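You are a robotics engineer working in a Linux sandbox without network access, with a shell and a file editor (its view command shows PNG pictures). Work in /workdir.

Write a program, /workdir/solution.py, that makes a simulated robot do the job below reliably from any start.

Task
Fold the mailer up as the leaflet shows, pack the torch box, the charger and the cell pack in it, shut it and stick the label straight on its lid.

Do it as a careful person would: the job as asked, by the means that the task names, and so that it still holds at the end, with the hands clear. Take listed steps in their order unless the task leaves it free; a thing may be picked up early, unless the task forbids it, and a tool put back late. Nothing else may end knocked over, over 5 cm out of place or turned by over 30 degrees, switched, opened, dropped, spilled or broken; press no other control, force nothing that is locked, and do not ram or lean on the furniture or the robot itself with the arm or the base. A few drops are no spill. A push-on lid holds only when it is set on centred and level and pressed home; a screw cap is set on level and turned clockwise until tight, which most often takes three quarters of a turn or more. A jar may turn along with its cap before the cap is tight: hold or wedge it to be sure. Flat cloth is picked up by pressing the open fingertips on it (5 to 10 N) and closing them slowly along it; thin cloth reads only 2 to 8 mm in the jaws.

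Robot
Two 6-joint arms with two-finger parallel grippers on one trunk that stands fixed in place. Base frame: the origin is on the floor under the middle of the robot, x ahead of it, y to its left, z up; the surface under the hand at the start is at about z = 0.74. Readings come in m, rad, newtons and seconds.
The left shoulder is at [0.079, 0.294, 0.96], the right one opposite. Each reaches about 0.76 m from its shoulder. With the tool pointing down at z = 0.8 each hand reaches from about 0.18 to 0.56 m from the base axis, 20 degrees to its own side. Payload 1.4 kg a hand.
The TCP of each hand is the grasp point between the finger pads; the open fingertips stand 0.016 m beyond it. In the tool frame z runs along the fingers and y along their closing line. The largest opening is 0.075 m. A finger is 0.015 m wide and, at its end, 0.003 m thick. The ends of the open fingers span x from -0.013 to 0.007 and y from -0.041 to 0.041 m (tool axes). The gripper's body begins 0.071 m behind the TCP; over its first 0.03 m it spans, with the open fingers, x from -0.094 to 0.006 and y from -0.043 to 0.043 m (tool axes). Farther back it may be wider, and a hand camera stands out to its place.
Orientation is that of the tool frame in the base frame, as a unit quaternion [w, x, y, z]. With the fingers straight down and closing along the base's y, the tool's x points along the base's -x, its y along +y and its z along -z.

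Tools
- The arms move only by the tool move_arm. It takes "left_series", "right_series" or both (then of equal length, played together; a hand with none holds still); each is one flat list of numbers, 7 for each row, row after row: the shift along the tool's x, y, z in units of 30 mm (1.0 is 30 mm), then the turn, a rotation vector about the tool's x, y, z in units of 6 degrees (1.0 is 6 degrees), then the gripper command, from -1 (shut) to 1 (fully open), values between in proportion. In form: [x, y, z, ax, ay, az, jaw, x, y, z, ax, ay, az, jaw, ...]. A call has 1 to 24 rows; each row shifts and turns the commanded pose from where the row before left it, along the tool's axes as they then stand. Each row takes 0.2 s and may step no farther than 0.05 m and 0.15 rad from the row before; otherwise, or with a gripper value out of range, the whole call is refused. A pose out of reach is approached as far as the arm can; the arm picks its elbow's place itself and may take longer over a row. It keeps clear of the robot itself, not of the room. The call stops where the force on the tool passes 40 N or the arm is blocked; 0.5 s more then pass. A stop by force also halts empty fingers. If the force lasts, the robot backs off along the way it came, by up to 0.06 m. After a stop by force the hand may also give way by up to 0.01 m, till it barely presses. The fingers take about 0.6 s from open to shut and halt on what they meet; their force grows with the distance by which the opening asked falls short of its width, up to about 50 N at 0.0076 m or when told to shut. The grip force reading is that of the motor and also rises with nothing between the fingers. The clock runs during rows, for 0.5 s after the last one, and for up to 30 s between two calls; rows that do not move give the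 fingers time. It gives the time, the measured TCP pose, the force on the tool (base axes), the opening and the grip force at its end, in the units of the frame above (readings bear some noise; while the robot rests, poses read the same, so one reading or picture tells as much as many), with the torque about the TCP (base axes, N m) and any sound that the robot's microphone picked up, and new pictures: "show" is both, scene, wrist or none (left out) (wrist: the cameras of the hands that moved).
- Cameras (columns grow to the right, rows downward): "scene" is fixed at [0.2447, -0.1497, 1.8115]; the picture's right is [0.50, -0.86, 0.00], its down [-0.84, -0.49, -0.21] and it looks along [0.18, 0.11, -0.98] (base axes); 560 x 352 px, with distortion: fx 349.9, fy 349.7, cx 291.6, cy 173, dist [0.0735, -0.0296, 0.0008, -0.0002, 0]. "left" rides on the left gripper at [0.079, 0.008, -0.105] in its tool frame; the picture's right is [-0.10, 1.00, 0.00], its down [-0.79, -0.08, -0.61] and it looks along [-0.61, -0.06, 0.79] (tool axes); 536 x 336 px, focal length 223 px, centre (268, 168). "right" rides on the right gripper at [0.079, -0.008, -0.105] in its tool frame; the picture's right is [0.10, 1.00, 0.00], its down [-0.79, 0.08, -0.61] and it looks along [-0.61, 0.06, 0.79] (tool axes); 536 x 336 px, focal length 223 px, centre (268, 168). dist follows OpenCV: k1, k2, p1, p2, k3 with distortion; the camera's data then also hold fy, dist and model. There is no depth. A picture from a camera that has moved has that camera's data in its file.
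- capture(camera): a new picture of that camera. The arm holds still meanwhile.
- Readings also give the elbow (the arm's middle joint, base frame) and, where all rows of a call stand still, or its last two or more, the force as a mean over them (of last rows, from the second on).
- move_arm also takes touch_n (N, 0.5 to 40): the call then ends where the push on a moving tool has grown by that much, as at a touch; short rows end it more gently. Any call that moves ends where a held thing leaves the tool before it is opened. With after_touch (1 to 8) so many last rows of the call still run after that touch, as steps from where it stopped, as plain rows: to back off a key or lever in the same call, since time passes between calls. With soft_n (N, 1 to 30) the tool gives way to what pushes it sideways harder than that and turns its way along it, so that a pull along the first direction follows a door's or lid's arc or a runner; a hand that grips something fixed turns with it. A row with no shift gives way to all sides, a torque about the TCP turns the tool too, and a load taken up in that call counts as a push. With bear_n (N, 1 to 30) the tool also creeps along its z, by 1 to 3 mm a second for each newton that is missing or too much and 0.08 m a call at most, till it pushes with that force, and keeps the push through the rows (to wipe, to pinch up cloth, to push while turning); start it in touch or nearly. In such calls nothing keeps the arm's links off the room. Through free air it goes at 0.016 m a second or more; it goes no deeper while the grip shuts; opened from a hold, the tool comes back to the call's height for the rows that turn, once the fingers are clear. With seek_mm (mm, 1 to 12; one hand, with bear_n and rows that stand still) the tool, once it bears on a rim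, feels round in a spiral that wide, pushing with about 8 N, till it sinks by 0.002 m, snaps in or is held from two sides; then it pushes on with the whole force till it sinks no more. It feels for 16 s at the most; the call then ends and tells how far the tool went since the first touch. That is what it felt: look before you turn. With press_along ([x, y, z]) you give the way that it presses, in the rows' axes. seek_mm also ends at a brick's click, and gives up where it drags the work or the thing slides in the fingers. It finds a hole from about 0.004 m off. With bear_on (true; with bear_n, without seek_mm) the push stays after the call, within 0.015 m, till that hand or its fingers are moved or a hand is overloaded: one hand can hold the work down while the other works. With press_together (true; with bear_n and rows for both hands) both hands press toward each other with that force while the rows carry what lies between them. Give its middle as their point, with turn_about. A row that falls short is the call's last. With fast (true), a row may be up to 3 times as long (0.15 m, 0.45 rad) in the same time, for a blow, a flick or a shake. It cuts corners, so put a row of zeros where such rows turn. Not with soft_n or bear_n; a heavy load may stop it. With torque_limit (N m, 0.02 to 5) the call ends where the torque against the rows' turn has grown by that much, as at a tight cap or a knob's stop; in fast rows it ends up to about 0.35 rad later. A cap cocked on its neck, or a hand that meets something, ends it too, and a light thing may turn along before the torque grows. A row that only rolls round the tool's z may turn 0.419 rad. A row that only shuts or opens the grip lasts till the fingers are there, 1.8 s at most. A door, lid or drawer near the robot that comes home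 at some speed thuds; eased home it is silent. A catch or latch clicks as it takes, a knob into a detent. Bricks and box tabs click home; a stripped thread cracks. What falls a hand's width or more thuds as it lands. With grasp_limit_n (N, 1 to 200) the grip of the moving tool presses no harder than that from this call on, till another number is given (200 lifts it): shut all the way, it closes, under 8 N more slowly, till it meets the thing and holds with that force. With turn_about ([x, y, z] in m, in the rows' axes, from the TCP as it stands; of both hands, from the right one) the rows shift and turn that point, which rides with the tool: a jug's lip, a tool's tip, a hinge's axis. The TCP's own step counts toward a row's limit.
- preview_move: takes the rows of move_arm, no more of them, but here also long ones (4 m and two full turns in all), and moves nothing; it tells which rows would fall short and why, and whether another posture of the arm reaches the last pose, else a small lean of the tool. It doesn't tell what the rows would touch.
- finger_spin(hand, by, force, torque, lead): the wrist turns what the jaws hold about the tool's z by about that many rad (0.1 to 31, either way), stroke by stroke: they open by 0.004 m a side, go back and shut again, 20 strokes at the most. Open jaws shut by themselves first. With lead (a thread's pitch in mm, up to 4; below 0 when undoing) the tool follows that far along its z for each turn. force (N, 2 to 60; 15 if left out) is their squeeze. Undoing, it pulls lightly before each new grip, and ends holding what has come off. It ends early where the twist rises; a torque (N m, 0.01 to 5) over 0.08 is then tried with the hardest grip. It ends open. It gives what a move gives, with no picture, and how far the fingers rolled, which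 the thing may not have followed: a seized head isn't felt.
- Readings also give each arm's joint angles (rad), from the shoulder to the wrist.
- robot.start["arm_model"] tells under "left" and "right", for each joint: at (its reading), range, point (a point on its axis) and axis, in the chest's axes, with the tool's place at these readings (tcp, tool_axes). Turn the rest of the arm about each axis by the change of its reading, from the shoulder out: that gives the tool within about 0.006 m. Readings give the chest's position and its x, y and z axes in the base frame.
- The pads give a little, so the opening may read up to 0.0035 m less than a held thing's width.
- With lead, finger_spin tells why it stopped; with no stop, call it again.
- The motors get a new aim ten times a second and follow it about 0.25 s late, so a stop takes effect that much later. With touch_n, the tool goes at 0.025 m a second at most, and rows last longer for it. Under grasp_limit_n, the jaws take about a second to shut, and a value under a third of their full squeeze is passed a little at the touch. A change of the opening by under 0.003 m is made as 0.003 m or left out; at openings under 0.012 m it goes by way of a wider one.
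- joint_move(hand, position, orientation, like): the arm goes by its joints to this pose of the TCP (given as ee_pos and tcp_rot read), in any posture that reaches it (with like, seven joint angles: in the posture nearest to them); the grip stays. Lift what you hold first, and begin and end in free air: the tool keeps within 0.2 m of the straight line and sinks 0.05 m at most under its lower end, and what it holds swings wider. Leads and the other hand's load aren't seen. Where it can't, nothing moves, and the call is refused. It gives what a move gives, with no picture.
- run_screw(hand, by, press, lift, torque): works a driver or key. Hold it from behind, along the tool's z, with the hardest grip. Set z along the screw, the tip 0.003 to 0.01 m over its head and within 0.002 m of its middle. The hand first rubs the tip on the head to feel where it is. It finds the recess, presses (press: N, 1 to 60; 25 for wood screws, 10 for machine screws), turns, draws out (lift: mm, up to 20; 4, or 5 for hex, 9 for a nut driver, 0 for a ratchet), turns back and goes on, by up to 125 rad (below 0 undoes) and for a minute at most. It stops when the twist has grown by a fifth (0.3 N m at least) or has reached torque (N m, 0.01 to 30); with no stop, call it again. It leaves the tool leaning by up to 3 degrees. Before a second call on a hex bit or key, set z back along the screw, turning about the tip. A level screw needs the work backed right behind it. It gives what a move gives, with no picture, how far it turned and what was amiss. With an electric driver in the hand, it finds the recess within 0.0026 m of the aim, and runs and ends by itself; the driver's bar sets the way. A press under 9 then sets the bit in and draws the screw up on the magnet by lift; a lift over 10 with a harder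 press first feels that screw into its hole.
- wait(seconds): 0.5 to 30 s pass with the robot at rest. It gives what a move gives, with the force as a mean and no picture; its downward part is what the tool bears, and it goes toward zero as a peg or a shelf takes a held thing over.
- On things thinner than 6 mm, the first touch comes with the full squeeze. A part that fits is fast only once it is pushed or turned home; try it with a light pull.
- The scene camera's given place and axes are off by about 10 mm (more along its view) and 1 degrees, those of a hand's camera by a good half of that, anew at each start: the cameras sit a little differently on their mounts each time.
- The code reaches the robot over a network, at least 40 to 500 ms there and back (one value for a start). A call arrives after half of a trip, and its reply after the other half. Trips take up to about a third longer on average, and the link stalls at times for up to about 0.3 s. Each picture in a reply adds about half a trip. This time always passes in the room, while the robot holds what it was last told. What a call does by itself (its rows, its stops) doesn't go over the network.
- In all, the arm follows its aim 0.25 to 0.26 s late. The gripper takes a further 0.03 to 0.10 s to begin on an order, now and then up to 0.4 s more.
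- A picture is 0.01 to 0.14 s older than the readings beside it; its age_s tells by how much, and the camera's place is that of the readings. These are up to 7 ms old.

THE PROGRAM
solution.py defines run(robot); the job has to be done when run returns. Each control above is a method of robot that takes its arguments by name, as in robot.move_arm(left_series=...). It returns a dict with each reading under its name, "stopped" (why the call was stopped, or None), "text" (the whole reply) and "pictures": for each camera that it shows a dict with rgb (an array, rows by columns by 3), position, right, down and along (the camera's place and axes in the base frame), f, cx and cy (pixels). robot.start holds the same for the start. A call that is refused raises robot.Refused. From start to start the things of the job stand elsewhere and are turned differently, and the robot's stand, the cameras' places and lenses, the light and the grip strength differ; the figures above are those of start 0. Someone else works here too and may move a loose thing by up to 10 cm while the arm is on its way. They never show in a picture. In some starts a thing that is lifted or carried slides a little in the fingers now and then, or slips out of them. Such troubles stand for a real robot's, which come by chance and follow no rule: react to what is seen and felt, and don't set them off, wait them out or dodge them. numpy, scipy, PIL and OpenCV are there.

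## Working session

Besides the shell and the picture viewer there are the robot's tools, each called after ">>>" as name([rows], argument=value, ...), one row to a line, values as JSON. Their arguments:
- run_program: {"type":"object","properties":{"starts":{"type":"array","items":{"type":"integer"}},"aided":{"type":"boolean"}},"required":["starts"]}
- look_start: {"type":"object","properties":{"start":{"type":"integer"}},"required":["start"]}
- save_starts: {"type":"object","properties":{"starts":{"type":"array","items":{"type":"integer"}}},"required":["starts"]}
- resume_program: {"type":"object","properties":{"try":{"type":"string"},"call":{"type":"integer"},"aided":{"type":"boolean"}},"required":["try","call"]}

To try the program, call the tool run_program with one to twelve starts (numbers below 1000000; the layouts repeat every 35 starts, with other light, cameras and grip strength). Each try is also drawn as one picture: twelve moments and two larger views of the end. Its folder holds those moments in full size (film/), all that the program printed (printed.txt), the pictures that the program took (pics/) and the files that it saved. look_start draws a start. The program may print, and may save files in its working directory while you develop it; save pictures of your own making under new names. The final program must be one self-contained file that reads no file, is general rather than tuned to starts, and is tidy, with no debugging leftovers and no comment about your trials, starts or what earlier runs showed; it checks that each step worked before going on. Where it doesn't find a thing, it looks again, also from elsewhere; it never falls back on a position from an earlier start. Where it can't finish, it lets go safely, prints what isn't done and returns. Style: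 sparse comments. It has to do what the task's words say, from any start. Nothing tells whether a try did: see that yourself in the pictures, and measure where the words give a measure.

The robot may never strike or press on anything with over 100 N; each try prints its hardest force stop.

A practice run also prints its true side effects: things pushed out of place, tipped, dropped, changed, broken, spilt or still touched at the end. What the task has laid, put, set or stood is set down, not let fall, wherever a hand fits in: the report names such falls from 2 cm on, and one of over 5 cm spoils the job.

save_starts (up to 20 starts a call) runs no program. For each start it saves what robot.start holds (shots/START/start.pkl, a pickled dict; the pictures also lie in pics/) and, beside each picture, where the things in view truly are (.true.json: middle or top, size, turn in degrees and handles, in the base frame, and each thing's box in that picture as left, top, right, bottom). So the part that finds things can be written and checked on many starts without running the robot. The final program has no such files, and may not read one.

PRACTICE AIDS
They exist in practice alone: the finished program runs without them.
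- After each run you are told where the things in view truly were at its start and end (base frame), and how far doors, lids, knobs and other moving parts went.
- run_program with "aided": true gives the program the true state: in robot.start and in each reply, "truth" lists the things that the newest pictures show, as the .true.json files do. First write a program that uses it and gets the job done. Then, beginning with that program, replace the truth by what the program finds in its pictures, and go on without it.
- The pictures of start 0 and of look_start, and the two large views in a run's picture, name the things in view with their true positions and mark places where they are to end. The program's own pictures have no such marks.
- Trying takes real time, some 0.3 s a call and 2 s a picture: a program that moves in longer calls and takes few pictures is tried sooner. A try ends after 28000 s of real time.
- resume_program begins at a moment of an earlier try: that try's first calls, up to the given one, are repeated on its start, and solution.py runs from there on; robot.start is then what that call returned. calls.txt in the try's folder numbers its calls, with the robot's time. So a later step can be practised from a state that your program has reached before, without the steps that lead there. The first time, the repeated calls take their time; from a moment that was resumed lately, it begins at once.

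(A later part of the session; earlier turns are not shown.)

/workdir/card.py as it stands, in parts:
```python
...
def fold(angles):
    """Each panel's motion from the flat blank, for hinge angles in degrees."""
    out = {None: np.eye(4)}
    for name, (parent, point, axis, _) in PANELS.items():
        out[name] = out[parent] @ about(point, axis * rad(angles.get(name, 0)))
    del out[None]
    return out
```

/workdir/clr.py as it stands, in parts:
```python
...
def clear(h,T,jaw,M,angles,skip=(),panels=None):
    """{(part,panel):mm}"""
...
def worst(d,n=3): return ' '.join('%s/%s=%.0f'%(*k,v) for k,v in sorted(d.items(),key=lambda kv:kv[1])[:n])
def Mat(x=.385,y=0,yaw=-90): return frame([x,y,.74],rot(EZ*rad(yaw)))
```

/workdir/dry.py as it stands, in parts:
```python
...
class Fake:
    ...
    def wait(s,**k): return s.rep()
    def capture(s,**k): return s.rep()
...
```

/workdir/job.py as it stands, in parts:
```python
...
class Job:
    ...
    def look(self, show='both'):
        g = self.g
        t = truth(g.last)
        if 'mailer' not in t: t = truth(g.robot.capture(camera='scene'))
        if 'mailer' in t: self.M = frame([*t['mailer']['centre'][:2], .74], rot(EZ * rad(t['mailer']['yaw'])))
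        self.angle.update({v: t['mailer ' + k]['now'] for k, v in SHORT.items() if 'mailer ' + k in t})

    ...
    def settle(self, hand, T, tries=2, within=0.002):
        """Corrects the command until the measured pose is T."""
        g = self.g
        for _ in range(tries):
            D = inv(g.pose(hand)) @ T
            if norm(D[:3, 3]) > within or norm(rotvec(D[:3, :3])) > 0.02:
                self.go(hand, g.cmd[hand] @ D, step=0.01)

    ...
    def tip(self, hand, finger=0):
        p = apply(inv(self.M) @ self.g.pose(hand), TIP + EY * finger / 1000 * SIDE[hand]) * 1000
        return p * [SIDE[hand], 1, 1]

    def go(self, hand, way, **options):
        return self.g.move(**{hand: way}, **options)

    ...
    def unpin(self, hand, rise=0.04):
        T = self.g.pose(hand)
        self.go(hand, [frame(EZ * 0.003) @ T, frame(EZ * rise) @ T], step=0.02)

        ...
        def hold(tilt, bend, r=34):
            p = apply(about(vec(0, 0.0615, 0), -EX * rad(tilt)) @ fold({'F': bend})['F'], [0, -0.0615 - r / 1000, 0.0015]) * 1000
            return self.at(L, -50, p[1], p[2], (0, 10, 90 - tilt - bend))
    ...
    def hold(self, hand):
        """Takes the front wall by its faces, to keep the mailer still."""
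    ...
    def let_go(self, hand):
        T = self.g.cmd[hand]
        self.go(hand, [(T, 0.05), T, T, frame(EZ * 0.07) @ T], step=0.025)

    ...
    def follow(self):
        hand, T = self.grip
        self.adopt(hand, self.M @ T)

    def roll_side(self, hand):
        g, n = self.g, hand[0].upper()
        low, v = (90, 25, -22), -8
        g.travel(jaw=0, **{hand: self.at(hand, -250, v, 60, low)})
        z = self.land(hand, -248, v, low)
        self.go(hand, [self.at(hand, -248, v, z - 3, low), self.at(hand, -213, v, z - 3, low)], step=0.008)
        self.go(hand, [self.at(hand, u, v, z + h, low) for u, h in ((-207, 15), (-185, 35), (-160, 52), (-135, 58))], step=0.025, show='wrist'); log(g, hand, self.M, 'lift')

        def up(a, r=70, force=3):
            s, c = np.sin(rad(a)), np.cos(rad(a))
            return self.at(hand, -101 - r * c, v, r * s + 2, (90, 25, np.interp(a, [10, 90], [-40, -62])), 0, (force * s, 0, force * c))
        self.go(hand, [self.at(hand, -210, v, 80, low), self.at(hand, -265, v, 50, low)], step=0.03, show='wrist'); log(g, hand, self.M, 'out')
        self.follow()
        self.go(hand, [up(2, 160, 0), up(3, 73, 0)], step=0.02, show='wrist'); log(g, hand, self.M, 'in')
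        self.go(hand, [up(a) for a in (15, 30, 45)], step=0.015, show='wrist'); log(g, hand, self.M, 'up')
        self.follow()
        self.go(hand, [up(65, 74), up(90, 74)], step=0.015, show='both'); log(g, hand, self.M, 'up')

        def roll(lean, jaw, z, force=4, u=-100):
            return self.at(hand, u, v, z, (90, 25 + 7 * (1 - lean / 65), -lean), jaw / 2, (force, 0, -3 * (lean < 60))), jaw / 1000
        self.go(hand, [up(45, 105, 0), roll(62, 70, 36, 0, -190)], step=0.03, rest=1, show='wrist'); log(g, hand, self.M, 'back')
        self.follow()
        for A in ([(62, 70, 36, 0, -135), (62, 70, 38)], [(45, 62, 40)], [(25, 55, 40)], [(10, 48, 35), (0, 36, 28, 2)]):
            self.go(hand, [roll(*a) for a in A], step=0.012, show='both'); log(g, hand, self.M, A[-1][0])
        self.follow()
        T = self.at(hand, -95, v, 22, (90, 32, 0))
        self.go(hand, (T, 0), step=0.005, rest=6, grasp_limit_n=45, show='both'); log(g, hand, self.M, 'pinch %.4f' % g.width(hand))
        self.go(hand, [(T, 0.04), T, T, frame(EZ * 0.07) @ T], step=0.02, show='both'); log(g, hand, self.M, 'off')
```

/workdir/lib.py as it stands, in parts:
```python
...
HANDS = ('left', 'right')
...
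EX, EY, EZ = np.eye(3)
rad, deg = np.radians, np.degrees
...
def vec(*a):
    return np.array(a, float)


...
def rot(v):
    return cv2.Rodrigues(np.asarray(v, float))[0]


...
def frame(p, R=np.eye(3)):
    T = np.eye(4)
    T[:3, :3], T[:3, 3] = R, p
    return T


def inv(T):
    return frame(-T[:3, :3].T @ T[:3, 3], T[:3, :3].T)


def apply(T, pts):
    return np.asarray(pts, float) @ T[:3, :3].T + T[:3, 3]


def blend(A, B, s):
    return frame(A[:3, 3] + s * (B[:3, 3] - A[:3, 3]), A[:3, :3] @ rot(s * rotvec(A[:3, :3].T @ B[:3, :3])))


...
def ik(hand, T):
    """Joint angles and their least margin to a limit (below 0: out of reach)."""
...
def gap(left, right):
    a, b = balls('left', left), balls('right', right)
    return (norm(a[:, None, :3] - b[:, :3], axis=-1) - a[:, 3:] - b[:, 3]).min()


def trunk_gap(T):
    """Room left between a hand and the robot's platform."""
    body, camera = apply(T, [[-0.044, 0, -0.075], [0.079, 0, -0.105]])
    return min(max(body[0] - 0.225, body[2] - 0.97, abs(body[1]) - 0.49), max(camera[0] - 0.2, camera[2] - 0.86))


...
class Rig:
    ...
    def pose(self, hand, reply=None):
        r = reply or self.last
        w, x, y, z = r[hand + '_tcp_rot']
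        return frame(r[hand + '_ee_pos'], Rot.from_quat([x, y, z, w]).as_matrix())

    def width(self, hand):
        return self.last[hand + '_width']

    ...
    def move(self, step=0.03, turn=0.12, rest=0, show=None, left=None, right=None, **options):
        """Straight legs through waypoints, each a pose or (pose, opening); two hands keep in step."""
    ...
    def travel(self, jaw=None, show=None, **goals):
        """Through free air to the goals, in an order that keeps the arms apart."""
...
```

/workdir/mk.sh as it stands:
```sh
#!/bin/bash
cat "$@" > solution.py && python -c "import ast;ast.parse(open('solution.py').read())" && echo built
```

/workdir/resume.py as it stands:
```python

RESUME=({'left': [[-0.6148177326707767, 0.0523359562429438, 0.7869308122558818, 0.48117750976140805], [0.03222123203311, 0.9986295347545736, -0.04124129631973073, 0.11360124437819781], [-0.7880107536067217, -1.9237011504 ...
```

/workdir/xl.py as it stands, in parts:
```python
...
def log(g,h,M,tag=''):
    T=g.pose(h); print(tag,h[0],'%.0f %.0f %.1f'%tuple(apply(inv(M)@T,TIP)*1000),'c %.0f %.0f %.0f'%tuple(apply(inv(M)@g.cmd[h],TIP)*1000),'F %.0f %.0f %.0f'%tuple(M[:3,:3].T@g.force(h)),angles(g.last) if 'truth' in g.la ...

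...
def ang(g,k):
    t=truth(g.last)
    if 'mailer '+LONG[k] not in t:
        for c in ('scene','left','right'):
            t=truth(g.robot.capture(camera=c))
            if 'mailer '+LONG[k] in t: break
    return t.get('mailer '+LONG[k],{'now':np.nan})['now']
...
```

```bash
cd /workdir; python - <<'E'
s=open('job.py').read()
i=s.index("        self.follow()\n        T = self.at(hand, -95, v, 22")
s=s[:i]+'''        for _ in range(12):
            if self.tip(hand)[2] < 38:
                break
            g.last = g.robot.wait(seconds=8); log(g, hand, self.M, 'wait')
        self.follow()
        T = self.at(hand, -95, v, 22, (90, 32, 0))
        for _ in range(6):
            self.go(hand, (T, 0), step=0.005, rest=6, grasp_limit_n=15, show='wrist'); log(g, hand, self.M, 'pinch %.4f' % g.width(hand))
            if g.width(hand) < 0.0105 and not g.last['stopped']:
                break

    def hold_side(self, hand):
        """Takes a locked side wall by its faces."""
        g = self.g
        at = lambda z: self.at(hand, -95, -8, z, (90, 32, 0))
        g.travel(jaw=0.05, **{hand: at(95)})
        self.go(hand, at(25), step=0.02)
        self.go(hand, (at(25), 0), rest=6, grasp_limit_n=30); log(g, hand, self.M, 'hold %.4f' % g.width(hand))
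        self.grip = hand, inv(self.M) @ g.pose(hand)

    def carry(self, goal):
        """Slides the held mailer to `goal`."""
        hand, T = self.grip
        self.go(hand, [frame(EZ * 0.002) @ blend(self.M, goal, s) @ T for s in (0.25, 0.5, 0.75, 1)], step=0.02)
        self.settle(hand, goal @ T)
        self.follow()
'''
open('job.py','w').write(s)
E
cat > m2.py <<'E'

def run(robot):
    j=Job(robot); g=j.g; L,R=HANDS
    j.look(); print([k for k in g.last if 'left' not in k and 'right' not in k])
    j.hold_side(L); j.let_go(R); j.look(); j.grip=L,inv(j.M)@g.pose(L)
    g.travel(right=j.at(R,-200,-60,170,(90,25,-15)))
    j.carry(frame([.44,.15,.74],rot(-EZ*np.pi/2))); print(j.M[:3,3],deg(np.arctan2(j.M[1,0],j.M[0,0]))); log(g,L,j.M,'carried')
    j.roll_side(R)
    T=g.cmd[R]
    j.go(R, [(T, 0.04), T, T, frame(EZ * 0.07) @ T], step=0.02, show='both'); log(g, R, j.M, 'off')
E
wc -l runs/065_start1/calls.txt; python res.py 065_start1 153; ./mk.sh lib.py card.py xl.py job.py m2.py resume.py; python dry.py .466 .012 -95
```

```text
153 runs/065_start1/calls.txt
396.5 396.5
built
calls 22
```

>>> resume_program(try="065_start1", call=153, aided=true)

```text
start 1: the program ran to its end; ended at 464 s after 27 calls; force stops 1, the hardest at 40 N; side effects: sp mailer right inner is still touched; sp mailer left side is still touched; sp mailer left inner is still touched; picture: runs/066_start1/film.png
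truly, at the start (base frame, m): mailer middle [0.411, 0.055, 0.741], turned -83.0 degrees; torch box middle [0.312, 0.351, 0.753], turned 141.0 degrees; mailer inside top [0.415, 0.055, 0.743], turned -83.0 degrees; charger middle [0.607, 0.314, 0.751], turned 164.0 degrees; cell pack middle [0.317, -0.252, 0.752], turned -79.0 degrees; label middle [0.479, -0.366, 0.815], turned -77.0 degrees; mailer right front ear middle [0.334, -0.078, 0.741], turned to -0.0 degrees (shut 90.0, open 0.0); mailer right wall top middle [0.43, -0.109, 0.741], turned to 0.0 degrees (shut 90.0, open 0.0); mailer right inner wall middle [0.434, -0.143, 0.741], turned to 0.0 degrees (shut 90.0, open 0.0); mailer right outer wall middle [0.426, -0.075, 0.741], turned to 0.0 degrees (shut 90.0, open 0.0); mailer left front ear middle [0.306, 0.166, 0.741], turned to -0.0 degrees (shut 90.0, open 0.0); mailer front wall middle [0.319, 0.044, 0.741], turned to 0.0 degrees (shut 90.0, open 0.0); mailer left outer wall middle [0.396, 0.184, 0.741], turned to 0.0 degrees (shut 90.0, open 0.0); mailer left wall top middle [0.392, 0.218, 0.741], turned to 0.0 degrees (shut 90.0, open 0.0); mailer left inner wall middle [0.388, 0.252, 0.741], turned to 0.0 degrees (shut 90.0, open 0.0); mailer right back ear middle [0.517, -0.056, 0.741], turned to 0.0 degrees (shut 90.0, open 0.0)
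truly, at the end (base frame, m): mailer middle [0.441, 0.156, 0.742], turned -89.0 degrees; torch box middle [0.312, 0.351, 0.753], turned 141.0 degrees; mailer inside top [0.445, 0.156, 0.744], turned -89.0 degrees; charger middle [0.607, 0.314, 0.751], turned 164.0 degrees; cell pack middle [0.316, -0.254, 0.752], turned -82.0 degrees; label middle [0.482, -0.361, 0.815], turned -80.0 degrees; mailer left outer wall middle [0.44, 0.255, 0.773], turned to 89.8 degrees (shut 90.0, open 0.0); mailer left inner wall middle [0.44, 0.248, 0.775], turned to 103.4 degrees (shut 90.0, open 0.0); mailer left front ear middle [0.405, 0.251, 0.773], turned to 89.6 degrees (shut 90.0, open 0.0); mailer right inner wall middle [0.442, 0.065, 0.81], turned to 49.9 degrees (shut 90.0, open 0.0); mailer left wall top middle [0.44, 0.252, 0.805], turned to 76.9 degrees (shut 90.0, open 0.0); mailer right wall top middle [0.442, 0.032, 0.803], turned to 59.0 degrees (shut 90.0, open 0.0); mailer left back ear middle [0.476, 0.252, 0.773], turned to 89.6 degrees (shut 90.0, open 0.0); mailer right front ear middle [0.406, 0.061, 0.775], turned to 88.5 degrees (shut 90.0, open 0.0); mailer right outer wall middle [0.442, 0.044, 0.772], turned to 63.7 degrees (shut 90.0, open 0.0); mailer right back ear middle [0.478, 0.06, 0.775], turned to 86.7 degrees (shut 90.0, open 0.0)
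truly, parts that move: mailer right front ear turns from 90 (shut) to 0 (open) degrees: -0 at the start, -0 to 90 on the way, 88.5 at the end; mailer right wall top turns from 90 (shut) to 0 (open) degrees: 0 at the start, 0 to 97.9 on the way, 59 at the end; mailer right inner wall turns from 90 (shut) to 0 (open) degrees: 0 at the start, 0 to 80 on the way, 49.9 at the end; mailer right outer wall turns from 90 (shut) to 0 (open) degrees: 0 at the start, -0.5 to 90.4 on the way, 63.7 at the end; mailer left front ear turns from 90 (shut) to 0 (open) degrees: -0 at the start, -0 to 90 on the way, 89.6 at the end; mailer front wall turns from 90 (shut) to 0 (open) degrees: 0 at the start, 0 to 87.4 on the way, 86.8 at the end; mailer left outer wall turns from 90 (shut) to 0 (open) degrees: 0 at the start, 0 to 90.4 on the way, 89.8 at the end; mailer left wall top turns from 90 (shut) to 0 (open) degrees: 0 at the start, 0 to 80.5 on the way, 76.9 at the end
[0.4389 0.1504 0.74  ] -90.1685065020899
carried l -90 -6 25.2 c -90 -5 28 F 1 4 -3 Li=102 Lt=79 Lo=90 F=87 B=87 lid=9 eLF=90 eLB=90 eRB=83 wL=12 |439 147 744 y-91 t1
lift r 154 -4 67.5 c 135 -8 66 F 4 -2 2 Li=102 Lt=79 Lo=90 Ri=49 Rt=30 eLF=90 eRF=70 eLB=90 eRB=83 |441 165 742 y-90 t0
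out r 265 -8 52.0 c 265 -8 50 F -0 -2 1 Li=102 Lt=79 Lo=90 Ri=22 Rt=11 F=87 B=88 lid=9 eLF=90 wL=12 |439 155 744 y-91 t1
   ! stopped in row 8 (right hand): the force on the tool passed its limit at 40 N (the readings are from after the stop); the commanded pose is now the measured one
in r 216 -2 12.2 c 216 -2 12 F -0 1 1 Li=102 Lt=79 Lo=90 Ri=22 Rt=11 F=87 B=88 eLF=90 wL=12 |438 156 743 y-91 t1
up r 155 3 52.9 c 137 -4 72 F 3 1 -3 Li=102 Lt=78 Lo=90 Ri=37 Rt=25 Ro=15 eLF=90 eRF=70 eLB=90 eRB=83 |440 163 743 y-90 t1
up r 96 -0 93.6 c 92 -12 84 F 3 -2 3 Li=102 Lt=78 Lo=90 Ri=46 Rt=43 Ro=57 eLF=90 eRF=84 eRB=86 wR=1 |442 169 742 y-89 t0
back r 174 -7 66.8 c 174 -8 67 F 0 0 2 Li=102 Lt=78 Lo=90 Ri=25 Rt=22 Ro=38 F=86 eLF=90 eRF=84 eRB=83 |440 162 742 y-90 t0
62 r 77 -8 81.3 c 70 -14 82 F 4 -1 0 Li=103 Lt=78 Lo=90 Ri=31 Rt=28 Ro=84 eLF=90 eRF=89 eLB=90 eRB=89 |441 164 742 y-90 t0
45 r 64 -11 69.9 c 69 -22 57 F 2 -1 2 Li=103 Lt=78 Lo=90 Ri=41 Rt=39 Ro=90 eLF=90 eRF=90 eRB=90 wR=-1 |443 166 742 y-89 t0
25 r 59 -11 59.6 c 58 -19 51 F 5 -3 3 Li=103 Lt=78 Lo=90 Ri=50 Rt=56 Ro=90 eLF=90 eRF=90 eLB=90 eRB=90 |442 166 742 y-89 t0
0 r 66 -9 30.6 c 72 -16 19 F 5 -3 2 Li=103 Lt=77 Lo=90 Ri=53 Rt=98 Ro=89 F=87 eLF=90 eRF=89 eLB=90 eRB=89 |442 165 742 y-89 t0
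pinch 0.0231 r 81 -8 27.6 c 95 -8 22 F -0 -0 0 Li=103 Lt=77 Lo=90 Ri=74 Rt=90 Ro=89 F=87 eLF=90 eRF=89 eLB=90 eRB=90 |443 161 742 y-89 t0
pinch 0.0231 r 81 -8 27.6 c 95 -8 22 F 0 -1 1 Li=103 Lt=77 Lo=90 Ri=74 Rt=90 Ro=89 F=87 eLF=90 eRF=89 eLB=90 eRB=90 |443 161 742 y-89 t0
pinch 0.0229 r 81 -8 27.6 c 95 -8 22 F -1 -1 0 Li=103 Lt=77 Lo=90 Ri=75 Rt=89 Ro=89 F=87 eLF=90 eRF=89 eLB=90 eRB=90 |443 160 742 y-89 t0
pinch 0.0227 r 81 -8 27.6 c 95 -8 22 F 0 -1 1 Li=103 Lt=77 Lo=90 Ri=75 Rt=89 Ro=89 F=87 eLF=90 eRF=89 eLB=90 eRB=90 |443 160 742 y-89 t0
pinch 0.0218 r 81 -8 27.4 c 95 -8 22 F -0 -2 1 Li=103 Lt=77 Lo=90 Ri=80 Rt=86 Ro=89 F=87 eLF=90 eRF=90 eLB=90 eRB=90 |443 160 742 y-89 t0
pinch 0.0218 r 82 -8 27.4 c 95 -8 22 F -1 -1 1 Li=103 Lt=77 Lo=90 Ri=80 Rt=86 Ro=89 F=87 eLF=90 eRF=90 eLB=90 eRB=90 |443 160 742 y-89 t0
off r 92 -11 85.2 c 95 -8 92 F 1 0 0 Li=103 Lt=77 Lo=90 Ri=50 Rt=59 Ro=65 eLF=90 eRF=88 eLB=90 eRB=87 |441 156 742 y-89 t1
```

```bash
cd /workdir
cat > m2.py <<'E'

def run(robot):
    j=Job(robot); g=j.g; L,R=HANDS
    j.look(); print([k for k in g.last if 'left' not in k and 'right' not in k])
    T=g.cmd[R]
    for n in (25,35,50):
        j.go(R,(T,0),rest=6,grasp_limit_n=n); log(g,R,j.M,'pinch %.4f'%g.width(R))
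        if 'click' in g.last['text']: print(g.last['text'][-400:]); break
    j.go(R, [(T, 0.04), T, T, frame(EZ * 0.07) @ T], step=0.02); log(g, R, j.M, 'off')
    j.let_go(L)
    g.travel(left=j.at(L,-200,-80,170,(60,30,-20)),right=j.at(R,-200,-80,170,(60,30,-20)),show='both'); log(g, R, j.M, 'free')
E
wc -l runs/066_start1/calls.txt; python res.py 066_start1 179; ./mk.sh lib.py card.py xl.py job.py m2.py resume.py; python dry.py .443 .16 -89
```

```text
180 runs/066_start1/calls.txt
460.9 460.9
built
calls 6
```

>>> resume_program(try="066_start1", call=179, aided=true)

```text
start 1: the program ran to its end; ended at 476 s after 6 calls; force stops 1, the hardest at 40 N; side effects: none; picture: runs/067_start1/film.png
truly, at the start (base frame, m): mailer middle [0.411, 0.055, 0.741], turned -83.0 degrees; torch box middle [0.312, 0.351, 0.753], turned 141.0 degrees; mailer inside top [0.415, 0.055, 0.743], turned -83.0 degrees; charger middle [0.607, 0.314, 0.751], turned 164.0 degrees; cell pack middle [0.317, -0.252, 0.752], turned -79.0 degrees; label middle [0.479, -0.366, 0.815], turned -77.0 degrees; mailer right front ear middle [0.334, -0.078, 0.741], turned to -0.0 degrees (shut 90.0, open 0.0); mailer right wall top middle [0.43, -0.109, 0.741], turned to 0.0 degrees (shut 90.0, open 0.0); mailer right inner wall middle [0.434, -0.143, 0.741], turned to 0.0 degrees (shut 90.0, open 0.0); mailer right outer wall middle [0.426, -0.075, 0.741], turned to 0.0 degrees (shut 90.0, open 0.0); mailer left front ear middle [0.306, 0.166, 0.741], turned to -0.0 degrees (shut 90.0, open 0.0); mailer front wall middle [0.319, 0.044, 0.741], turned to 0.0 degrees (shut 90.0, open 0.0); mailer left outer wall middle [0.396, 0.184, 0.741], turned to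 0.0 degrees (shut 90.0, open 0.0); mailer left wall top middle [0.392, 0.218, 0.741], turned to 0.0 degrees (shut 90.0, open 0.0); mailer left inner wall middle [0.388, 0.252, 0.741], turned to 0.0 degrees (shut 90.0, open 0.0); mailer right back ear middle [0.517, -0.056, 0.741], turned to 0.0 degrees (shut 90.0, open 0.0)
truly, at the end (base frame, m): mailer middle [0.443, 0.16, 0.741], turned -89.0 degrees; torch box middle [0.312, 0.351, 0.753], turned 141.0 degrees; mailer inside top [0.447, 0.16, 0.743], turned -89.0 degrees; charger middle [0.607, 0.314, 0.751], turned 164.0 degrees; cell pack middle [0.316, -0.254, 0.752], turned -82.0 degrees; label middle [0.482, -0.361, 0.815], turned -80.0 degrees; mailer left lid wing middle [0.495, 0.271, 0.865], turned to 11.7 degrees (shut 90.0, open 0.0); mailer left wall top middle [0.441, 0.255, 0.805], turned to 75.7 degrees (shut 90.0, open 0.0); mailer right wall top middle [0.445, 0.065, 0.806], turned to 69.4 degrees (shut 90.0, open 0.0); mailer right lid wing middle [0.505, 0.051, 0.865], turned to -1.4 degrees (shut 90.0, open 0.0); mailer right front ear middle [0.409, 0.064, 0.773], turned to 89.6 degrees (shut 90.0, open 0.0); mailer left front ear middle [0.405, 0.254, 0.773], turned to 89.5 degrees (shut 90.0, open 0.0); mailer right outer wall middle [0.445, 0.061, 0.773], turned to 89.9 degrees (shut 90.0, open 0.0); mailer left outer wall middle [0.441, 0.258, 0.773], turned to 89.7 degrees (shut 90.0, open 0.0); mailer left inner wall middle [0.441, 0.251, 0.775], turned to 103.4 degrees (shut 90.0, open 0.0); mailer right inner wall middle [0.445, 0.069, 0.776], turned to 109.2 degrees (shut 90.0, open 0.0)
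truly, parts that move: mailer right front ear turns from 90 (shut) to 0 (open) degrees: -0 at the start, -0 to 90 on the way, 89.6 at the end; mailer right wall top turns from 90 (shut) to 0 (open) degrees: 0 at the start, 0 to 97.9 on the way, 69.4 at the end; mailer right inner wall turns from 90 (shut) to 0 (open) degrees: 0 at the start, 0 to 109.8 on the way, 109.2 at the end; mailer right outer wall turns from 90 (shut) to 0 (open) degrees: 0 at the start, -0.5 to 90.4 on the way, 89.9 at the end; mailer left front ear turns from 90 (shut) to 0 (open) degrees: -0 at the start, -0 to 90 on the way, 89.5 at the end; mailer front wall turns from 90 (shut) to 0 (open) degrees: 0 at the start, 0 to 87.4 on the way, 87.4 at the end; mailer left outer wall turns from 90 (shut) to 0 (open) degrees: 0 at the start, 0 to 90.4 on the way, 89.7 at the end; mailer left wall top turns from 90 (shut) to 0 (open) degrees: 0 at the start, 0 to 79.9 on the way, 75.7 at the end
['stopped', 'text', 'time', 'chest position', 'chest axes', 'stops so far', 'truth', 'pictures', 'arm_model']
pinch 0.0088 r 81 -8 27.6 c 89 -8 22 F -1 -1 2 Li=103 Lt=77 Lo=90 Ri=110 Rt=70 Ro=90 eLF=90 eRF=90 eLB=90 eRB=90 |443 161 742 y-89 t0
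pinch 0.0086 r 81 -8 27.6 c 89 -8 22 F 1 -2 0 Li=103 Lt=77 Lo=90 Ri=110 Rt=70 Ro=90 eLF=90 eRF=90 eLB=90 eRB=90 |443 161 742 y-89 t0
pinch 0.0086 r 81 -8 27.6 c 89 -8 22 F 1 -1 1 Li=103 Lt=77 Lo=90 Ri=110 Rt=70 Ro=90 eLF=90 eRF=90 eLB=90 eRB=90 |443 161 742 y-89 t0
off r 88 -11 85.6 c 89 -8 92 F 3 -3 -1 Li=103 Lt=77 Lo=90 Ri=109 Rt=69 Ro=90 eLF=90 eRF=90 eLB=90 eRB=90 |443 160 742 y-89 t0
free r 199 -80 168.0 c 200 -80 170 F -3 4 0 Li=103 Lt=76 Lo=90 Ri=109 Rt=69 Ro=90 eLF=90 eRF=90 wL=12 wR=-1 |443 160 741 y-89 t0
```

```bash
cd /workdir
cat >> job.py <<'E'

    def riding(self, hand, panel, G, **angles):
        """The pose G, given for the upright lid, carried along with `panel`."""
        return self.M @ fold({'B': 87, **angles})[panel] @ inv(fold({'B': 90})[panel]) @ inv(self.M) @ G

    def fold_wings(self):
        g = self.g

        def pose(hand, wing, lid, rise=0):
            name = 'w' + hand[0].upper()
            return self.riding(hand, name, self.at(hand, -127, 61.5, 144, (0, 30, 0)), lid=lid, **{name: wing}) @ frame(-EZ * rise)
        both = lambda *way, jaw=0: {h: [(pose(h, *w), jaw) for w in way] for h in HANDS}
        g.travel(jaw=0.06, **{h: pose(h, 0, 5, 0.06) for h in HANDS})
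        g.move(**both((0, 5), jaw=0.06), step=0.02, show='both'); log(g, 'left', self.M, 'around')
        g.move(**both((0, 5)), rest=6, grasp_limit_n=25); log(g, 'left', self.M, 'grip %.4f %.4f' % (g.width('left'), g.width('right')))
        g.move(**both(*[(w, 3) for w in (20, 40, 60, 80, 100)]), step=0.012, show='both'); log(g, 'left', self.M, 'in')
        g.move(**both((100, 15), (98, 30), (94, 45)), step=0.012, show='both'); log(g, 'left', self.M, 'down')
        g.move(**both((92, 45), (92, 45), (92, 45), (92, 45, 0.06), jaw=0.014), step=0.015, show='both'); log(g, 'left', self.M, 'off')

    def fold_tuck(self):
        g, L, R = self.g, 'left', 'right'
        stop = lambda u, v: self.at(R, u, v, 25, (90, 0, -55))
        grasp = lambda tuck, lid, rise=0: self.riding(L, 'tuck', self.at(L, 35, 61.5, 214, (0, 30, 0)), lid=lid, tuck=tuck) @ frame(-EZ * rise)

        def push(tuck, lid, jaw, lean, out=0):
            p = apply(fold({'B': 87, 'lid': lid, 'tuck': tuck})['tuck'], vec(35, 244 + 30, -1 - out) / 1000) * 1000
            return self.at(L, *p, (0, 30, lean), jaw / 2), jaw / 1000
        lid = self.angle['lid']
        g.travel(left=grasp(0, lid, 0.07), right=frame(EZ * 0.08) @ stop(-150, 90), jaw=dict(left=0.06, right=0))
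        g.move(left=grasp(0, lid), right=[stop(-150, 90), stop(-45, 90), stop(-45, 72)], step=0.02, show='both'); log(g, L, self.M, 'around')
        self.go(L, (grasp(0, lid), 0), rest=6, grasp_limit_n=25); log(g, L, self.M, 'grip %.4f' % g.width(L))
        self.go(L, [grasp(a, 30) for a in (15, 30, 45, 62)], step=0.012, show='both'); log(g, L, self.M, 'turned')
        self.go(L, [push(62, 30, 20, 88), push(66, 31, 36, 85), push(80, 33, 40, 75), push(95, 38, 40, 65)], step=0.008, show='both'); log(g, L, self.M, 95)
        self.go(L, [push(112, 46, 30, 60), push(114, 56, 10, 58)], step=0.008, show='both'); log(g, L, self.M, 114)
        self.go(L, [push(110, 64, 0, 55), push(104, 72, 0, 55)], step=0.008, show='both'); log(g, L, self.M, 'in')
        top = lambda v, z: self.at(L, 20, v, z, (0, 30, 35))
        self.go(L, [push(104, 72, 0, 55, 18), top(-70, 125), top(-35, 120), top(-42, 55)], step=0.015, show='both'); log(g, L, self.M, 'pressed')
        g.move(left=[top(-42, 120)], right=[stop(-45, 90), stop(-150, 90), frame(EZ * 0.1) @ stop(-150, 90)], step=0.025, show='both'); log(g, L, self.M, 'off')
E
cat > /tmp/t.py <<'E'
import sys; sys.path.insert(0,'/workdir')
from clr import *
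exec(open('/workdir/job.py').read())
j=Job.__new__(Job); j.M=M=Mat(.46,.08)
BOX=dict(B=87,F=87,Lo=90,Lt=85,Li=95,Ro=90,Rt=85,Ri=95,eLF=90,eRF=90,eLB=90,eRB=90)
def pose(hand, wing, lid, rise=0):
    name = 'w' + hand[0].upper()
    return j.riding(hand, name, j.at(hand, -127, 61.5, 144, (0, 30, 0)), lid=lid, **{name: wing}) @ frame(-EZ * rise)
for w,l,r in ((0,5,.06),(0,5,0),(50,3,0),(100,3,0),(98,30,0),(94,45,0),(92,45,.06)):
    T={h:pose(h,w,l,r) for h in HANDS}; A=dict(BOX,lid=l,wL=w,wR=w)
    c=clear('left',T['left'],.003,M,A); c={k:v for k,v in c.items() if k not in(('fp','wL'),('fm','wL'))}
    print(w,l,'ik',[round(ik(h,T[h])[1],2) for h in HANDS],'gap %.3f trunk %.3f'%(gap(T['left'],T['right']),trunk_gap(T['left'])),worst(c))
L,R=HANDS
grasp = lambda tuck, lid, rise=0: j.riding(L, 'tuck', j.at(L, 35, 61.5, 214, (0, 30, 0)), lid=lid, tuck=tuck) @ frame(-EZ * rise)
def push(tuck, lid, jaw, lean, out=0):
    p = apply(fold({'B': 87, 'lid': lid, 'tuck': tuck})['tuck'], vec(35, 244 + 30, -1 - out) / 1000) * 1000
    return j.at(L, *p, (0, 30, lean), jaw / 2), jaw / 1000
S=j.at(R,-45,72,25,(90,0,-55)); print('stop',ik(R,S)[1],worst(clear(R,S,0,M,dict(BOX,lid=30,wL=90,wR=90))))
for t,l,(T,jaw) in [(0,30,(grasp(0,30),.003)),(62,30,(grasp(62,30),.003))]+[(a[0],a[1],push(*a)) for a in ((62,30,20,88),(66,31,36,85),(80,33,40,75),(95,38,40,65),(112,46,30,60),(114,56,10,58),(110,64,0,55),(104,72,0,55))]:
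    print(t,l,'ik %.2f gap %.3f trunk %.3f'%(ik(L,T)[1],gap(T,S),trunk_gap(T)),worst(clear(L,T,jaw,M,dict(BOX,lid=l,tuck=t,wL=90,wR=90))))
E
python /tmp/t.py
```

```text
0 5 ik [np.float64(0.1), np.float64(0.08)] gap 0.214 trunk 0.292 fp/tuck=52 fm/tuck=52 fp/lid=56
0 5 ik [np.float64(0.3), np.float64(0.14)] gap 0.154 trunk 0.293 fp/tuck=12 fm/tuck=12 fp/lid=16
50 3 ik [np.float64(0.76), np.float64(0.47)] gap 0.097 trunk 0.197 fm/tuck=10 fp/tuck=11 fm/lid=16
100 3 ik [np.float64(0.75), np.float64(0.26)] gap 0.008 trunk 0.161 fm/tuck=5 fp/tuck=9 fm/lid=15
98 30 ik [np.float64(0.64), np.float64(0.79)] gap 0.017 trunk 0.111 fm/tuck=5 fp/tuck=9 fm/lid=15
94 45 ik [np.float64(0.36), np.float64(0.64)] gap 0.048 trunk 0.103 fm/tuck=6 fp/tuck=9 fm/lid=15
92 45 ik [np.float64(0.18), np.float64(0.54)] gap 0.040 trunk 0.046 fm/tuck=45 fp/Lt=46 fp/F=46
stop 0.0992587383252721 fp/B=1 fm/B=1 fm/eRB=1
0 30 ik 0.89 gap 0.131 trunk 0.185 fm/tuck=-0 fp/tuck=0 fm/lid=25
62 30 ik -0.15 gap 0.120 trunk 0.113 fm/tuck=-0 fp/tuck=0 fp/lid=25
62 30 ik -0.15 gap 0.117 trunk 0.113 fp/tuck=1 fm/tuck=16 fp/lid=25
66 31 ik -0.10 gap 0.113 trunk 0.110 fp/tuck=1 fp/lid=25 fm/tuck=28
80 33 ik 0.20 gap 0.111 trunk 0.107 fp/tuck=-0 fm/tuck=20 fp/lid=24
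95 38 ik 0.45 gap 0.111 trunk 0.105 fp/tuck=-2 fm/tuck=12 fp/lid=24
112 46 ik 0.48 gap 0.109 trunk 0.107 fp/tuck=-3 fm/tuck=2 fp/lid=23
114 56 ik 0.48 gap 0.109 trunk 0.106 fp/tuck=-3 fm/tuck=1 fp/lid=23
110 64 ik 0.49 gap 0.110 trunk 0.104 fp/tuck=-3 fm/tuck=-2 fp/lid=23
104 72 ik 0.47 gap 0.114 trunk 0.098 fp/tuck=-3 fm/tuck=-2 fm/F=13
```

```bash
cd /workdir; cat >> /tmp/t.py <<'E'
print()
for x,y in ((.46,.08),(.5,.08),(.46,.0),(.46,.15)):
  j.M=Mat(x,y)
  for side in (0,15,30,45,60):
    out=[]
    for t,l in ((0,28),(40,28),(55,28),(65,28),(75,28)):
        T=j.riding(L,'tuck',j.at(L,35-side,61.5,214,(0,side,0)),lid=l,tuck=t); out.append('%.2f'%ik(L,T)[1])
    print(x,y,side,out,np.round(ik(L,T)[0],2))
E
python /tmp/t.py | tail -20
```

```text
0.46 0.08 0 ['0.38', '0.72', '0.58', '0.07', '-0.38'] [-0.97  1.01  2.17 -1.91  0.95  1.82]
0.46 0.08 15 ['0.66', '0.68', '0.34', '-0.10', '-0.47'] [-0.87  0.96  2.42 -2.01  0.6   1.73]
0.46 0.08 30 ['0.89', '0.49', '0.17', '-0.25', '-0.58'] [-0.7   0.95  2.58 -2.11  0.17  1.68]
0.46 0.08 45 ['0.86', '0.40', '0.07', '-0.32', '-0.62'] [-0.47  0.94  2.66 -2.16 -0.32  1.65]
0.46 0.08 60 ['0.58', '0.42', '0.06', '-0.28', '-0.55'] [-0.23  0.9   2.64 -2.09 -0.82  1.63]
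0.5 0.08 0 ['0.22', '0.78', '0.61', '0.14', '-0.26'] [-0.89  1.02  2.07 -1.79  0.87  1.78]
0.5 0.08 15 ['0.49', '0.80', '0.39', '-0.02', '-0.36'] [-0.78  0.96  2.31 -1.89  0.51  1.71]
0.5 0.08 30 ['0.70', '0.62', '0.24', '-0.13', '-0.44'] [-0.62  0.93  2.46 -1.98  0.09  1.67]
0.5 0.08 45 ['0.82', '0.55', '0.17', '-0.18', '-0.46'] [-0.41  0.91  2.52 -2.   -0.38  1.65]
0.5 0.08 60 ['0.57', '0.59', '0.17', '-0.14', '-0.39'] [-0.2   0.89  2.48 -1.93 -0.85  1.62]
0.46 0.0 0 ['0.05', '0.63', '0.48', '0.28', '-0.19'] [-1.08  1.11  1.83 -1.73  1.05  1.88]
0.46 0.0 15 ['0.38', '0.92', '0.52', '0.10', '-0.26'] [-1.01  1.    2.14 -1.79  0.73  1.77]
0.46 0.0 30 ['0.68', '0.72', '0.32', '-0.05', '-0.35'] [-0.89  0.94  2.36 -1.89  0.36  1.72]
0.46 0.0 45 ['0.92', '0.57', '0.18', '-0.15', '-0.42'] [-0.71  0.91  2.49 -1.95 -0.08  1.68]
0.46 0.0 60 ['0.73', '0.53', '0.10', '-0.17', '-0.40'] [-0.5   0.87  2.53 -1.93 -0.55  1.67]
0.46 0.15 0 ['0.62', '0.70', '0.41', '-0.11', '-0.54'] [-0.85  0.97  2.41 -2.07  0.83  1.76]
0.46 0.15 15 ['0.84', '0.48', '0.20', '-0.28', '-0.66'] [-0.7   0.97  2.61 -2.2   0.43  1.69]
0.46 0.15 30 ['0.79', '0.35', '0.07', '-0.42', '-0.77'] [-0.47  1.    2.72 -2.3  -0.06  1.65]
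0.46 0.15 45 ['0.65', '0.33', '0.03', '-0.42', '-0.76'] [-0.19  0.98  2.74 -2.3  -0.59  1.61]
0.46 0.15 60 ['0.44', '0.42', '0.13', '-0.31', '-0.66'] [ 0.04  0.93  2.65 -2.19 -1.08  1.56]
```

```bash
cd /workdir; python - <<'E'
s=open('job.py').read()
s=s.replace("for w in (20, 40, 60, 80, 100)","for w in (20, 40, 60, 80, 96)").replace("both((100, 15), (98, 30), (94, 45))","both((97, 15), (96, 30), (94, 45))")
s=s.replace("self.at(L, 35, 61.5, 214, (0, 30, 0))","self.at(L, 35, 61.5, 214, (0, 18, 0))").replace("grasp(a, 30) for a in (15, 30, 45, 62)","grasp(a, 26) for a in (15, 30, 45, 57)")
s=s.replace("self.at(L, *p, (0, 30, lean), jaw / 2)","self.at(L, *p, (0, 18, lean), jaw / 2)").replace("[push(62, 30, 20, 88), push(66, 31, 36, 85), push(80, 33, 40, 75), push(95, 38, 40, 65)]","[push(57, 26, 20, 80), push(63, 27, 36, 78), push(80, 32, 42, 72), push(95, 38, 42, 65)]").replace("push(112, 46, 30, 60), push(114, 56, 10, 58)","push(112, 46, 36, 62), push(114, 56, 16, 60)")
open('job.py','w').write(s)
E
cat > m2.py <<'E'

def run(robot):
    j=Job(robot); g=j.g; L,R=HANDS
    j.look()
    top=lambda z,f=0: j.at(R,-98,-20,z,(0,5,25),0,(0,0,-f))
    g.travel(right=top(100),jaw=0); j.go(R,top(70),step=.01)
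    for f in (8,16,25):
        j.go(R,top(64,f),step=.008,rest=2,show='wrist'); log(g,R,j.M,'top %d'%f)
    j.unpin(R,.06); log(g,R,j.M,'off')
    g.travel(right=j.at(R,-200,-80,170,(60,30,-20))); j.look()
    j.hold(L); j.carry(frame([.47,.07,.74],rot(-EZ*np.pi/2))); j.let_go(L); g.last=robot.capture(camera='scene'); j.look()
    j.angle['lid']=9
    j.fold_wings(); j.look(); print(j.angle)
    j.fold_tuck()
    for i in range(3):
        g.last=robot.wait(seconds=20); log(g,L,j.M,'wait'); print(ang(g,'lid'))
E
wc -l runs/067_start1/calls.txt; python res.py 067_start1 185; ./mk.sh lib.py card.py xl.py job.py m2.py resume.py; ANG="dict(lid=30)" python dry.py .46 .09 -89
```

```text
185 runs/067_start1/calls.txt
475.0 475.0
built
calls 30!! call 15 ['fold_wings:617', 'travel:230'] {'right': 0.037} {'right': [0.38, 0.95, 0.55, 1.4, 0.47, -1.16]}
!! call 16 ['fold_wings:618'] {'right': 0.063} {'right': [0.4, 0.94, 0.65, 1.31, 0.47, -1.14]}
!! call 21 ['fold_tuck:633', 'travel:230'] {'right': -0.06} {'right': [0.17, 1.45, 0.24, 1.24, 0.94, 0.26]}
!! call 22 ['fold_tuck:633', 'travel:230'] {'right': -0.06} {'right': [0.17, 1.45, 0.24, 1.24, 0.94, 0.26]}
!! call 23 ['fold_tuck:634'] {'right': -0.06} {'right': [0.26, 1.61, 0.24, 0.96, 0.92, 0.41]}
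!! call 30 ['fold_tuck:642'] {'right': -0.06} {'right': [0.35, 1.62, 0.24, 0.84, 0.88, 0.55]}
```

```bash
cd /workdir; sed -i 's/frame(\[.47,.07,.74\]/frame([.435,.04,.74]/' m2.py; sed -i 's/stop = lambda u, v: self.at(R, u, v, 25, (90, 0, -55))/stop = lambda u, v: self.at(R, u, v, 25, (90, 4, -50))/; s/stop(-150, 90)/stop(-140, 80)/g; s/stop(-45, 90)/stop(-45, 82)/g' job.py; ./mk.sh lib.py card.py xl.py job.py m2.py resume.py; ANG="dict(lid=30)" python dry.py .435 .04 -89
```

```text
built
calls 29!! call 18 ['fold_wings:621'] {'gap': 0.01} {}
```

>>> resume_program(try="067_start1", call=185, aided=true)

```text
start 1: the program ran to its end; ended at 628 s after 37 calls; force stops 0; side effects: none; picture: runs/068_start1/film.png
truly, at the start (base frame, m): mailer middle [0.411, 0.055, 0.741], turned -83.0 degrees; torch box middle [0.312, 0.351, 0.753], turned 141.0 degrees; mailer inside top [0.415, 0.055, 0.743], turned -83.0 degrees; charger middle [0.607, 0.314, 0.751], turned 164.0 degrees; cell pack middle [0.317, -0.252, 0.752], turned -79.0 degrees; label middle [0.479, -0.366, 0.815], turned -77.0 degrees; mailer right front ear middle [0.334, -0.078, 0.741], turned to -0.0 degrees (shut 90.0, open 0.0); mailer right wall top middle [0.43, -0.109, 0.741], turned to 0.0 degrees (shut 90.0, open 0.0); mailer right inner wall middle [0.434, -0.143, 0.741], turned to 0.0 degrees (shut 90.0, open 0.0); mailer right outer wall middle [0.426, -0.075, 0.741], turned to 0.0 degrees (shut 90.0, open 0.0); mailer left front ear middle [0.306, 0.166, 0.741], turned to -0.0 degrees (shut 90.0, open 0.0); mailer front wall middle [0.319, 0.044, 0.741], turned to 0.0 degrees (shut 90.0, open 0.0); mailer left outer wall middle [0.396, 0.184, 0.741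], turned to 0.0 degrees (shut 90.0, open 0.0); mailer left wall top middle [0.392, 0.218, 0.741], turned to 0.0 degrees (shut 90.0, open 0.0); mailer left inner wall middle [0.388, 0.252, 0.741], turned to 0.0 degrees (shut 90.0, open 0.0); mailer right back ear middle [0.517, -0.056, 0.741], turned to 0.0 degrees (shut 90.0, open 0.0)
truly, at the end (base frame, m): mailer middle [0.548, -0.103, 0.741], turned -55.0 degrees; torch box middle [0.312, 0.351, 0.753], turned 141.0 degrees; mailer inside top [0.552, -0.101, 0.743], turned -55.0 degrees; charger middle [0.607, 0.314, 0.751], turned 164.0 degrees; cell pack middle [0.316, -0.254, 0.752], turned -82.0 degrees; label middle [0.482, -0.361, 0.815], turned -80.0 degrees; mailer lid middle [0.592, -0.072, 0.864], turned to 9.3 degrees (shut 90.0, open 0.0); mailer front wall middle [0.498, -0.139, 0.773], turned to 90.7 degrees (shut 90.0, open 0.0); mailer tuck flap middle [0.584, -0.078, 0.951], turned to -5.7 degrees (shut 90.0, open 0.0); mailer left wall top middle [0.493, -0.026, 0.805], turned to 75.7 degrees (shut 90.0, open 0.0); mailer left lid wing middle [0.519, 0.0, 0.862], turned to 51.1 degrees (shut 90.0, open 0.0); mailer right lid wing middle [0.64, -0.167, 0.862], turned to 42.0 degrees (shut 90.0, open 0.0); mailer left inner wall middle [0.496, -0.029, 0.775], turned to 103.5 degrees (shut 90.0, open 0.0); mailer back wall middle [0.599, -0.068, 0.773], turned to 89.1 degrees (shut 90.0, open 0.0); mailer right inner wall middle [0.611, -0.193, 0.802], turned to 70.6 degrees (shut 90.0, open 0.0); mailer left outer wall middle [0.492, -0.023, 0.773], turned to 89.7 degrees (shut 90.0, open 0.0)
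truly, parts that move: mailer right front ear turns from 90 (shut) to 0 (open) degrees: -0 at the start, -0 to 89.6 on the way, 88.6 at the end; mailer right wall top turns from 90 (shut) to 0 (open) degrees: 0 at the start, 0 to 85.5 on the way, 46.6 at the end; mailer right inner wall turns from 90 (shut) to 0 (open) degrees: 0 at the start, 0 to 109.8 on the way, 70.6 at the end; mailer right outer wall turns from 90 (shut) to 0 (open) degrees: 0 at the start, 0 to 90.1 on the way, 47.8 at the end; mailer left front ear turns from 90 (shut) to 0 (open) degrees: -0 at the start, -0 to 89.6 on the way, 89.6 at the end; mailer front wall turns from 90 (shut) to 0 (open) degrees: 0 at the start, 0 to 91.2 on the way, 90.7 at the end; mailer left outer wall turns from 90 (shut) to 0 (open) degrees: 0 at the start, 0 to 89.9 on the way, 89.7 at the end; mailer left wall top turns from 90 (shut) to 0 (open) degrees: 0 at the start, 0 to 77.1 on the way, 75.7 at the end
 0 Li=104 Lt=76 Lo=90 Rt=70 Ro=90 lid=8 tuck=-6 eRB=90 wL=11 wR=-1 |450 50 741 y-98 t0
grip 0.0024 0.0024 l -125 63 145.1 c -127 62 144 F -0 1 -0 Li=104 Lt=76 Lo=90 Ri=64 Rt=50 Ro=51 lid=7 eRB=85 wL=1 wR=1 |429 42 749 y-90 t6
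in l -80 34 152.7 c -83 25 144 F -2 -1 2 Li=104 Lt=76 Lo=90 Ri=65 Rt=53 Ro=51 lid=8 tuck=-6 eRB=85 wL=93 wR=94 |435 41 752 y-89 t9
down l -79 1 136.9 c -84 -18 97 F -1 0 11 Li=104 Lt=76 Lo=90 Ri=104 Ro=56 lid=23 tuck=-6 eRB=88 wL=92 wR=97 |451 40 742 y-89 t0
off l -82 -75 116.2 c -85 -75 115 F 1 2 -0 Li=104 Lt=76 Lo=90 Ri=75 Rt=44 Ro=52 F=91 eLF=90 eRF=89 wR=54 |442 37 741 y-90 t0
{'Li': 103.5, 'Lt': 75.7, 'Lo': 89.7, 'Ri': 74.7, 'Rt': 43.5, 'Ro': 52.0, 'eLF': 89.6, 'eRF': 89.1, 'wL': 11.7, 'wR': 54.1, 'F': 90.8, 'lid': 9}
   ! left hand : row 15 (row 15: joint 4 at its end (1 is at the shoulder); short by 0.01 m and 0.052 rad)
   ! left hand : row 3 (row 3: joint 4 at its end (1 is at the shoulder); short by 0.008 m and 0.035 rad)
around l 28 55 239.7 c 28 55 240 F -1 -3 -1 Lt=76 Ri=72 Ro=48 F=91 B=89 lid=9 tuck=-6 eRF=89 eRB=86 wL=51 wR=41 |543 -73 741 y-57 t0
   ! left hand : row 2 (row 2: joint 4 at its end (1 is at the shoulder); short by 0.012 m and 0.07 rad)
grip 0.0304 l 26 45 218.1 c 26 45 218 F 4 4 0 Lt=76 Ri=72 Ro=48 F=91 B=89 lid=9 tuck=-6 eRF=89 eRB=86 wL=51 wR=41 |543 -73 741 y-57 t0
turned l 31 -21 185.4 c 35 -12 180 F -0 -0 2 Li=104 Lt=76 Ri=72 Ro=48 F=91 B=89 lid=9 eRF=89 eRB=86 wL=51 wR=41 |543 -73 741 y-57 t0
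95 l 25 -48 126.9 c 35 -37 126 F -0 -1 -1 Lt=76 Ri=72 Rt=47 Ro=48 F=91 B=89 lid=9 eRF=89 eRB=86 wL=51 wR=41 |543 -73 741 y-57 t0
114 l 26 -54 106.5 c 35 -44 101 F -0 1 -0 Lt=76 Lo=90 Ri=72 Rt=47 Ro=48 F=91 B=89 lid=9 eRF=89 eRB=86 wR=41 |543 -73 741 y-57 t0
in l 28 -64 83.9 c 35 -53 78 F 0 -0 3 Lt=76 Lo=90 Ri=72 Rt=47 Ro=48 F=91 B=89 lid=9 eRF=89 eRB=86 wR=41 |543 -73 741 y-57 t0
pressed l 12 -54 62.1 c 20 -42 55 F 0 0 1 Li=104 Lt=76 Lo=90 Ri=72 Rt=47 Ro=48 F=91 B=89 lid=9 eRF=89 eRB=86 |543 -73 741 y-57 t0
off l 13 -54 120.5 c 20 -42 120 F 0 -0 -1 Li=104 Lt=76 Lo=90 Ri=71 F=91 B=89 lid=9 tuck=-6 wL=51 wR=42 |548 -103 741 y-55 t0
wait l 14 -54 121.4 c 20 -42 120 F 0 0 -1 Li=104 Lt=76 Lo=90 Ri=71 F=91 B=89 lid=9 tuck=-6 wL=51 wR=42 |548 -103 741 y-55 t0
9.3
wait l 14 -54 122.0 c 20 -42 120 F 1 0 -0 Li=104 Lt=76 Lo=90 Ri=71 F=91 B=89 lid=9 tuck=-6 wL=51 wR=42 |548 -103 741 y-55 t0
9.3
wait l 15 -54 122.6 c 20 -42 120 F 1 -1 -1 Li=104 Lt=76 Lo=90 Ri=71 F=91 B=89 lid=9 tuck=-6 wL=51 wR=42 |548 -103 741 y-55 t0
9.3
```

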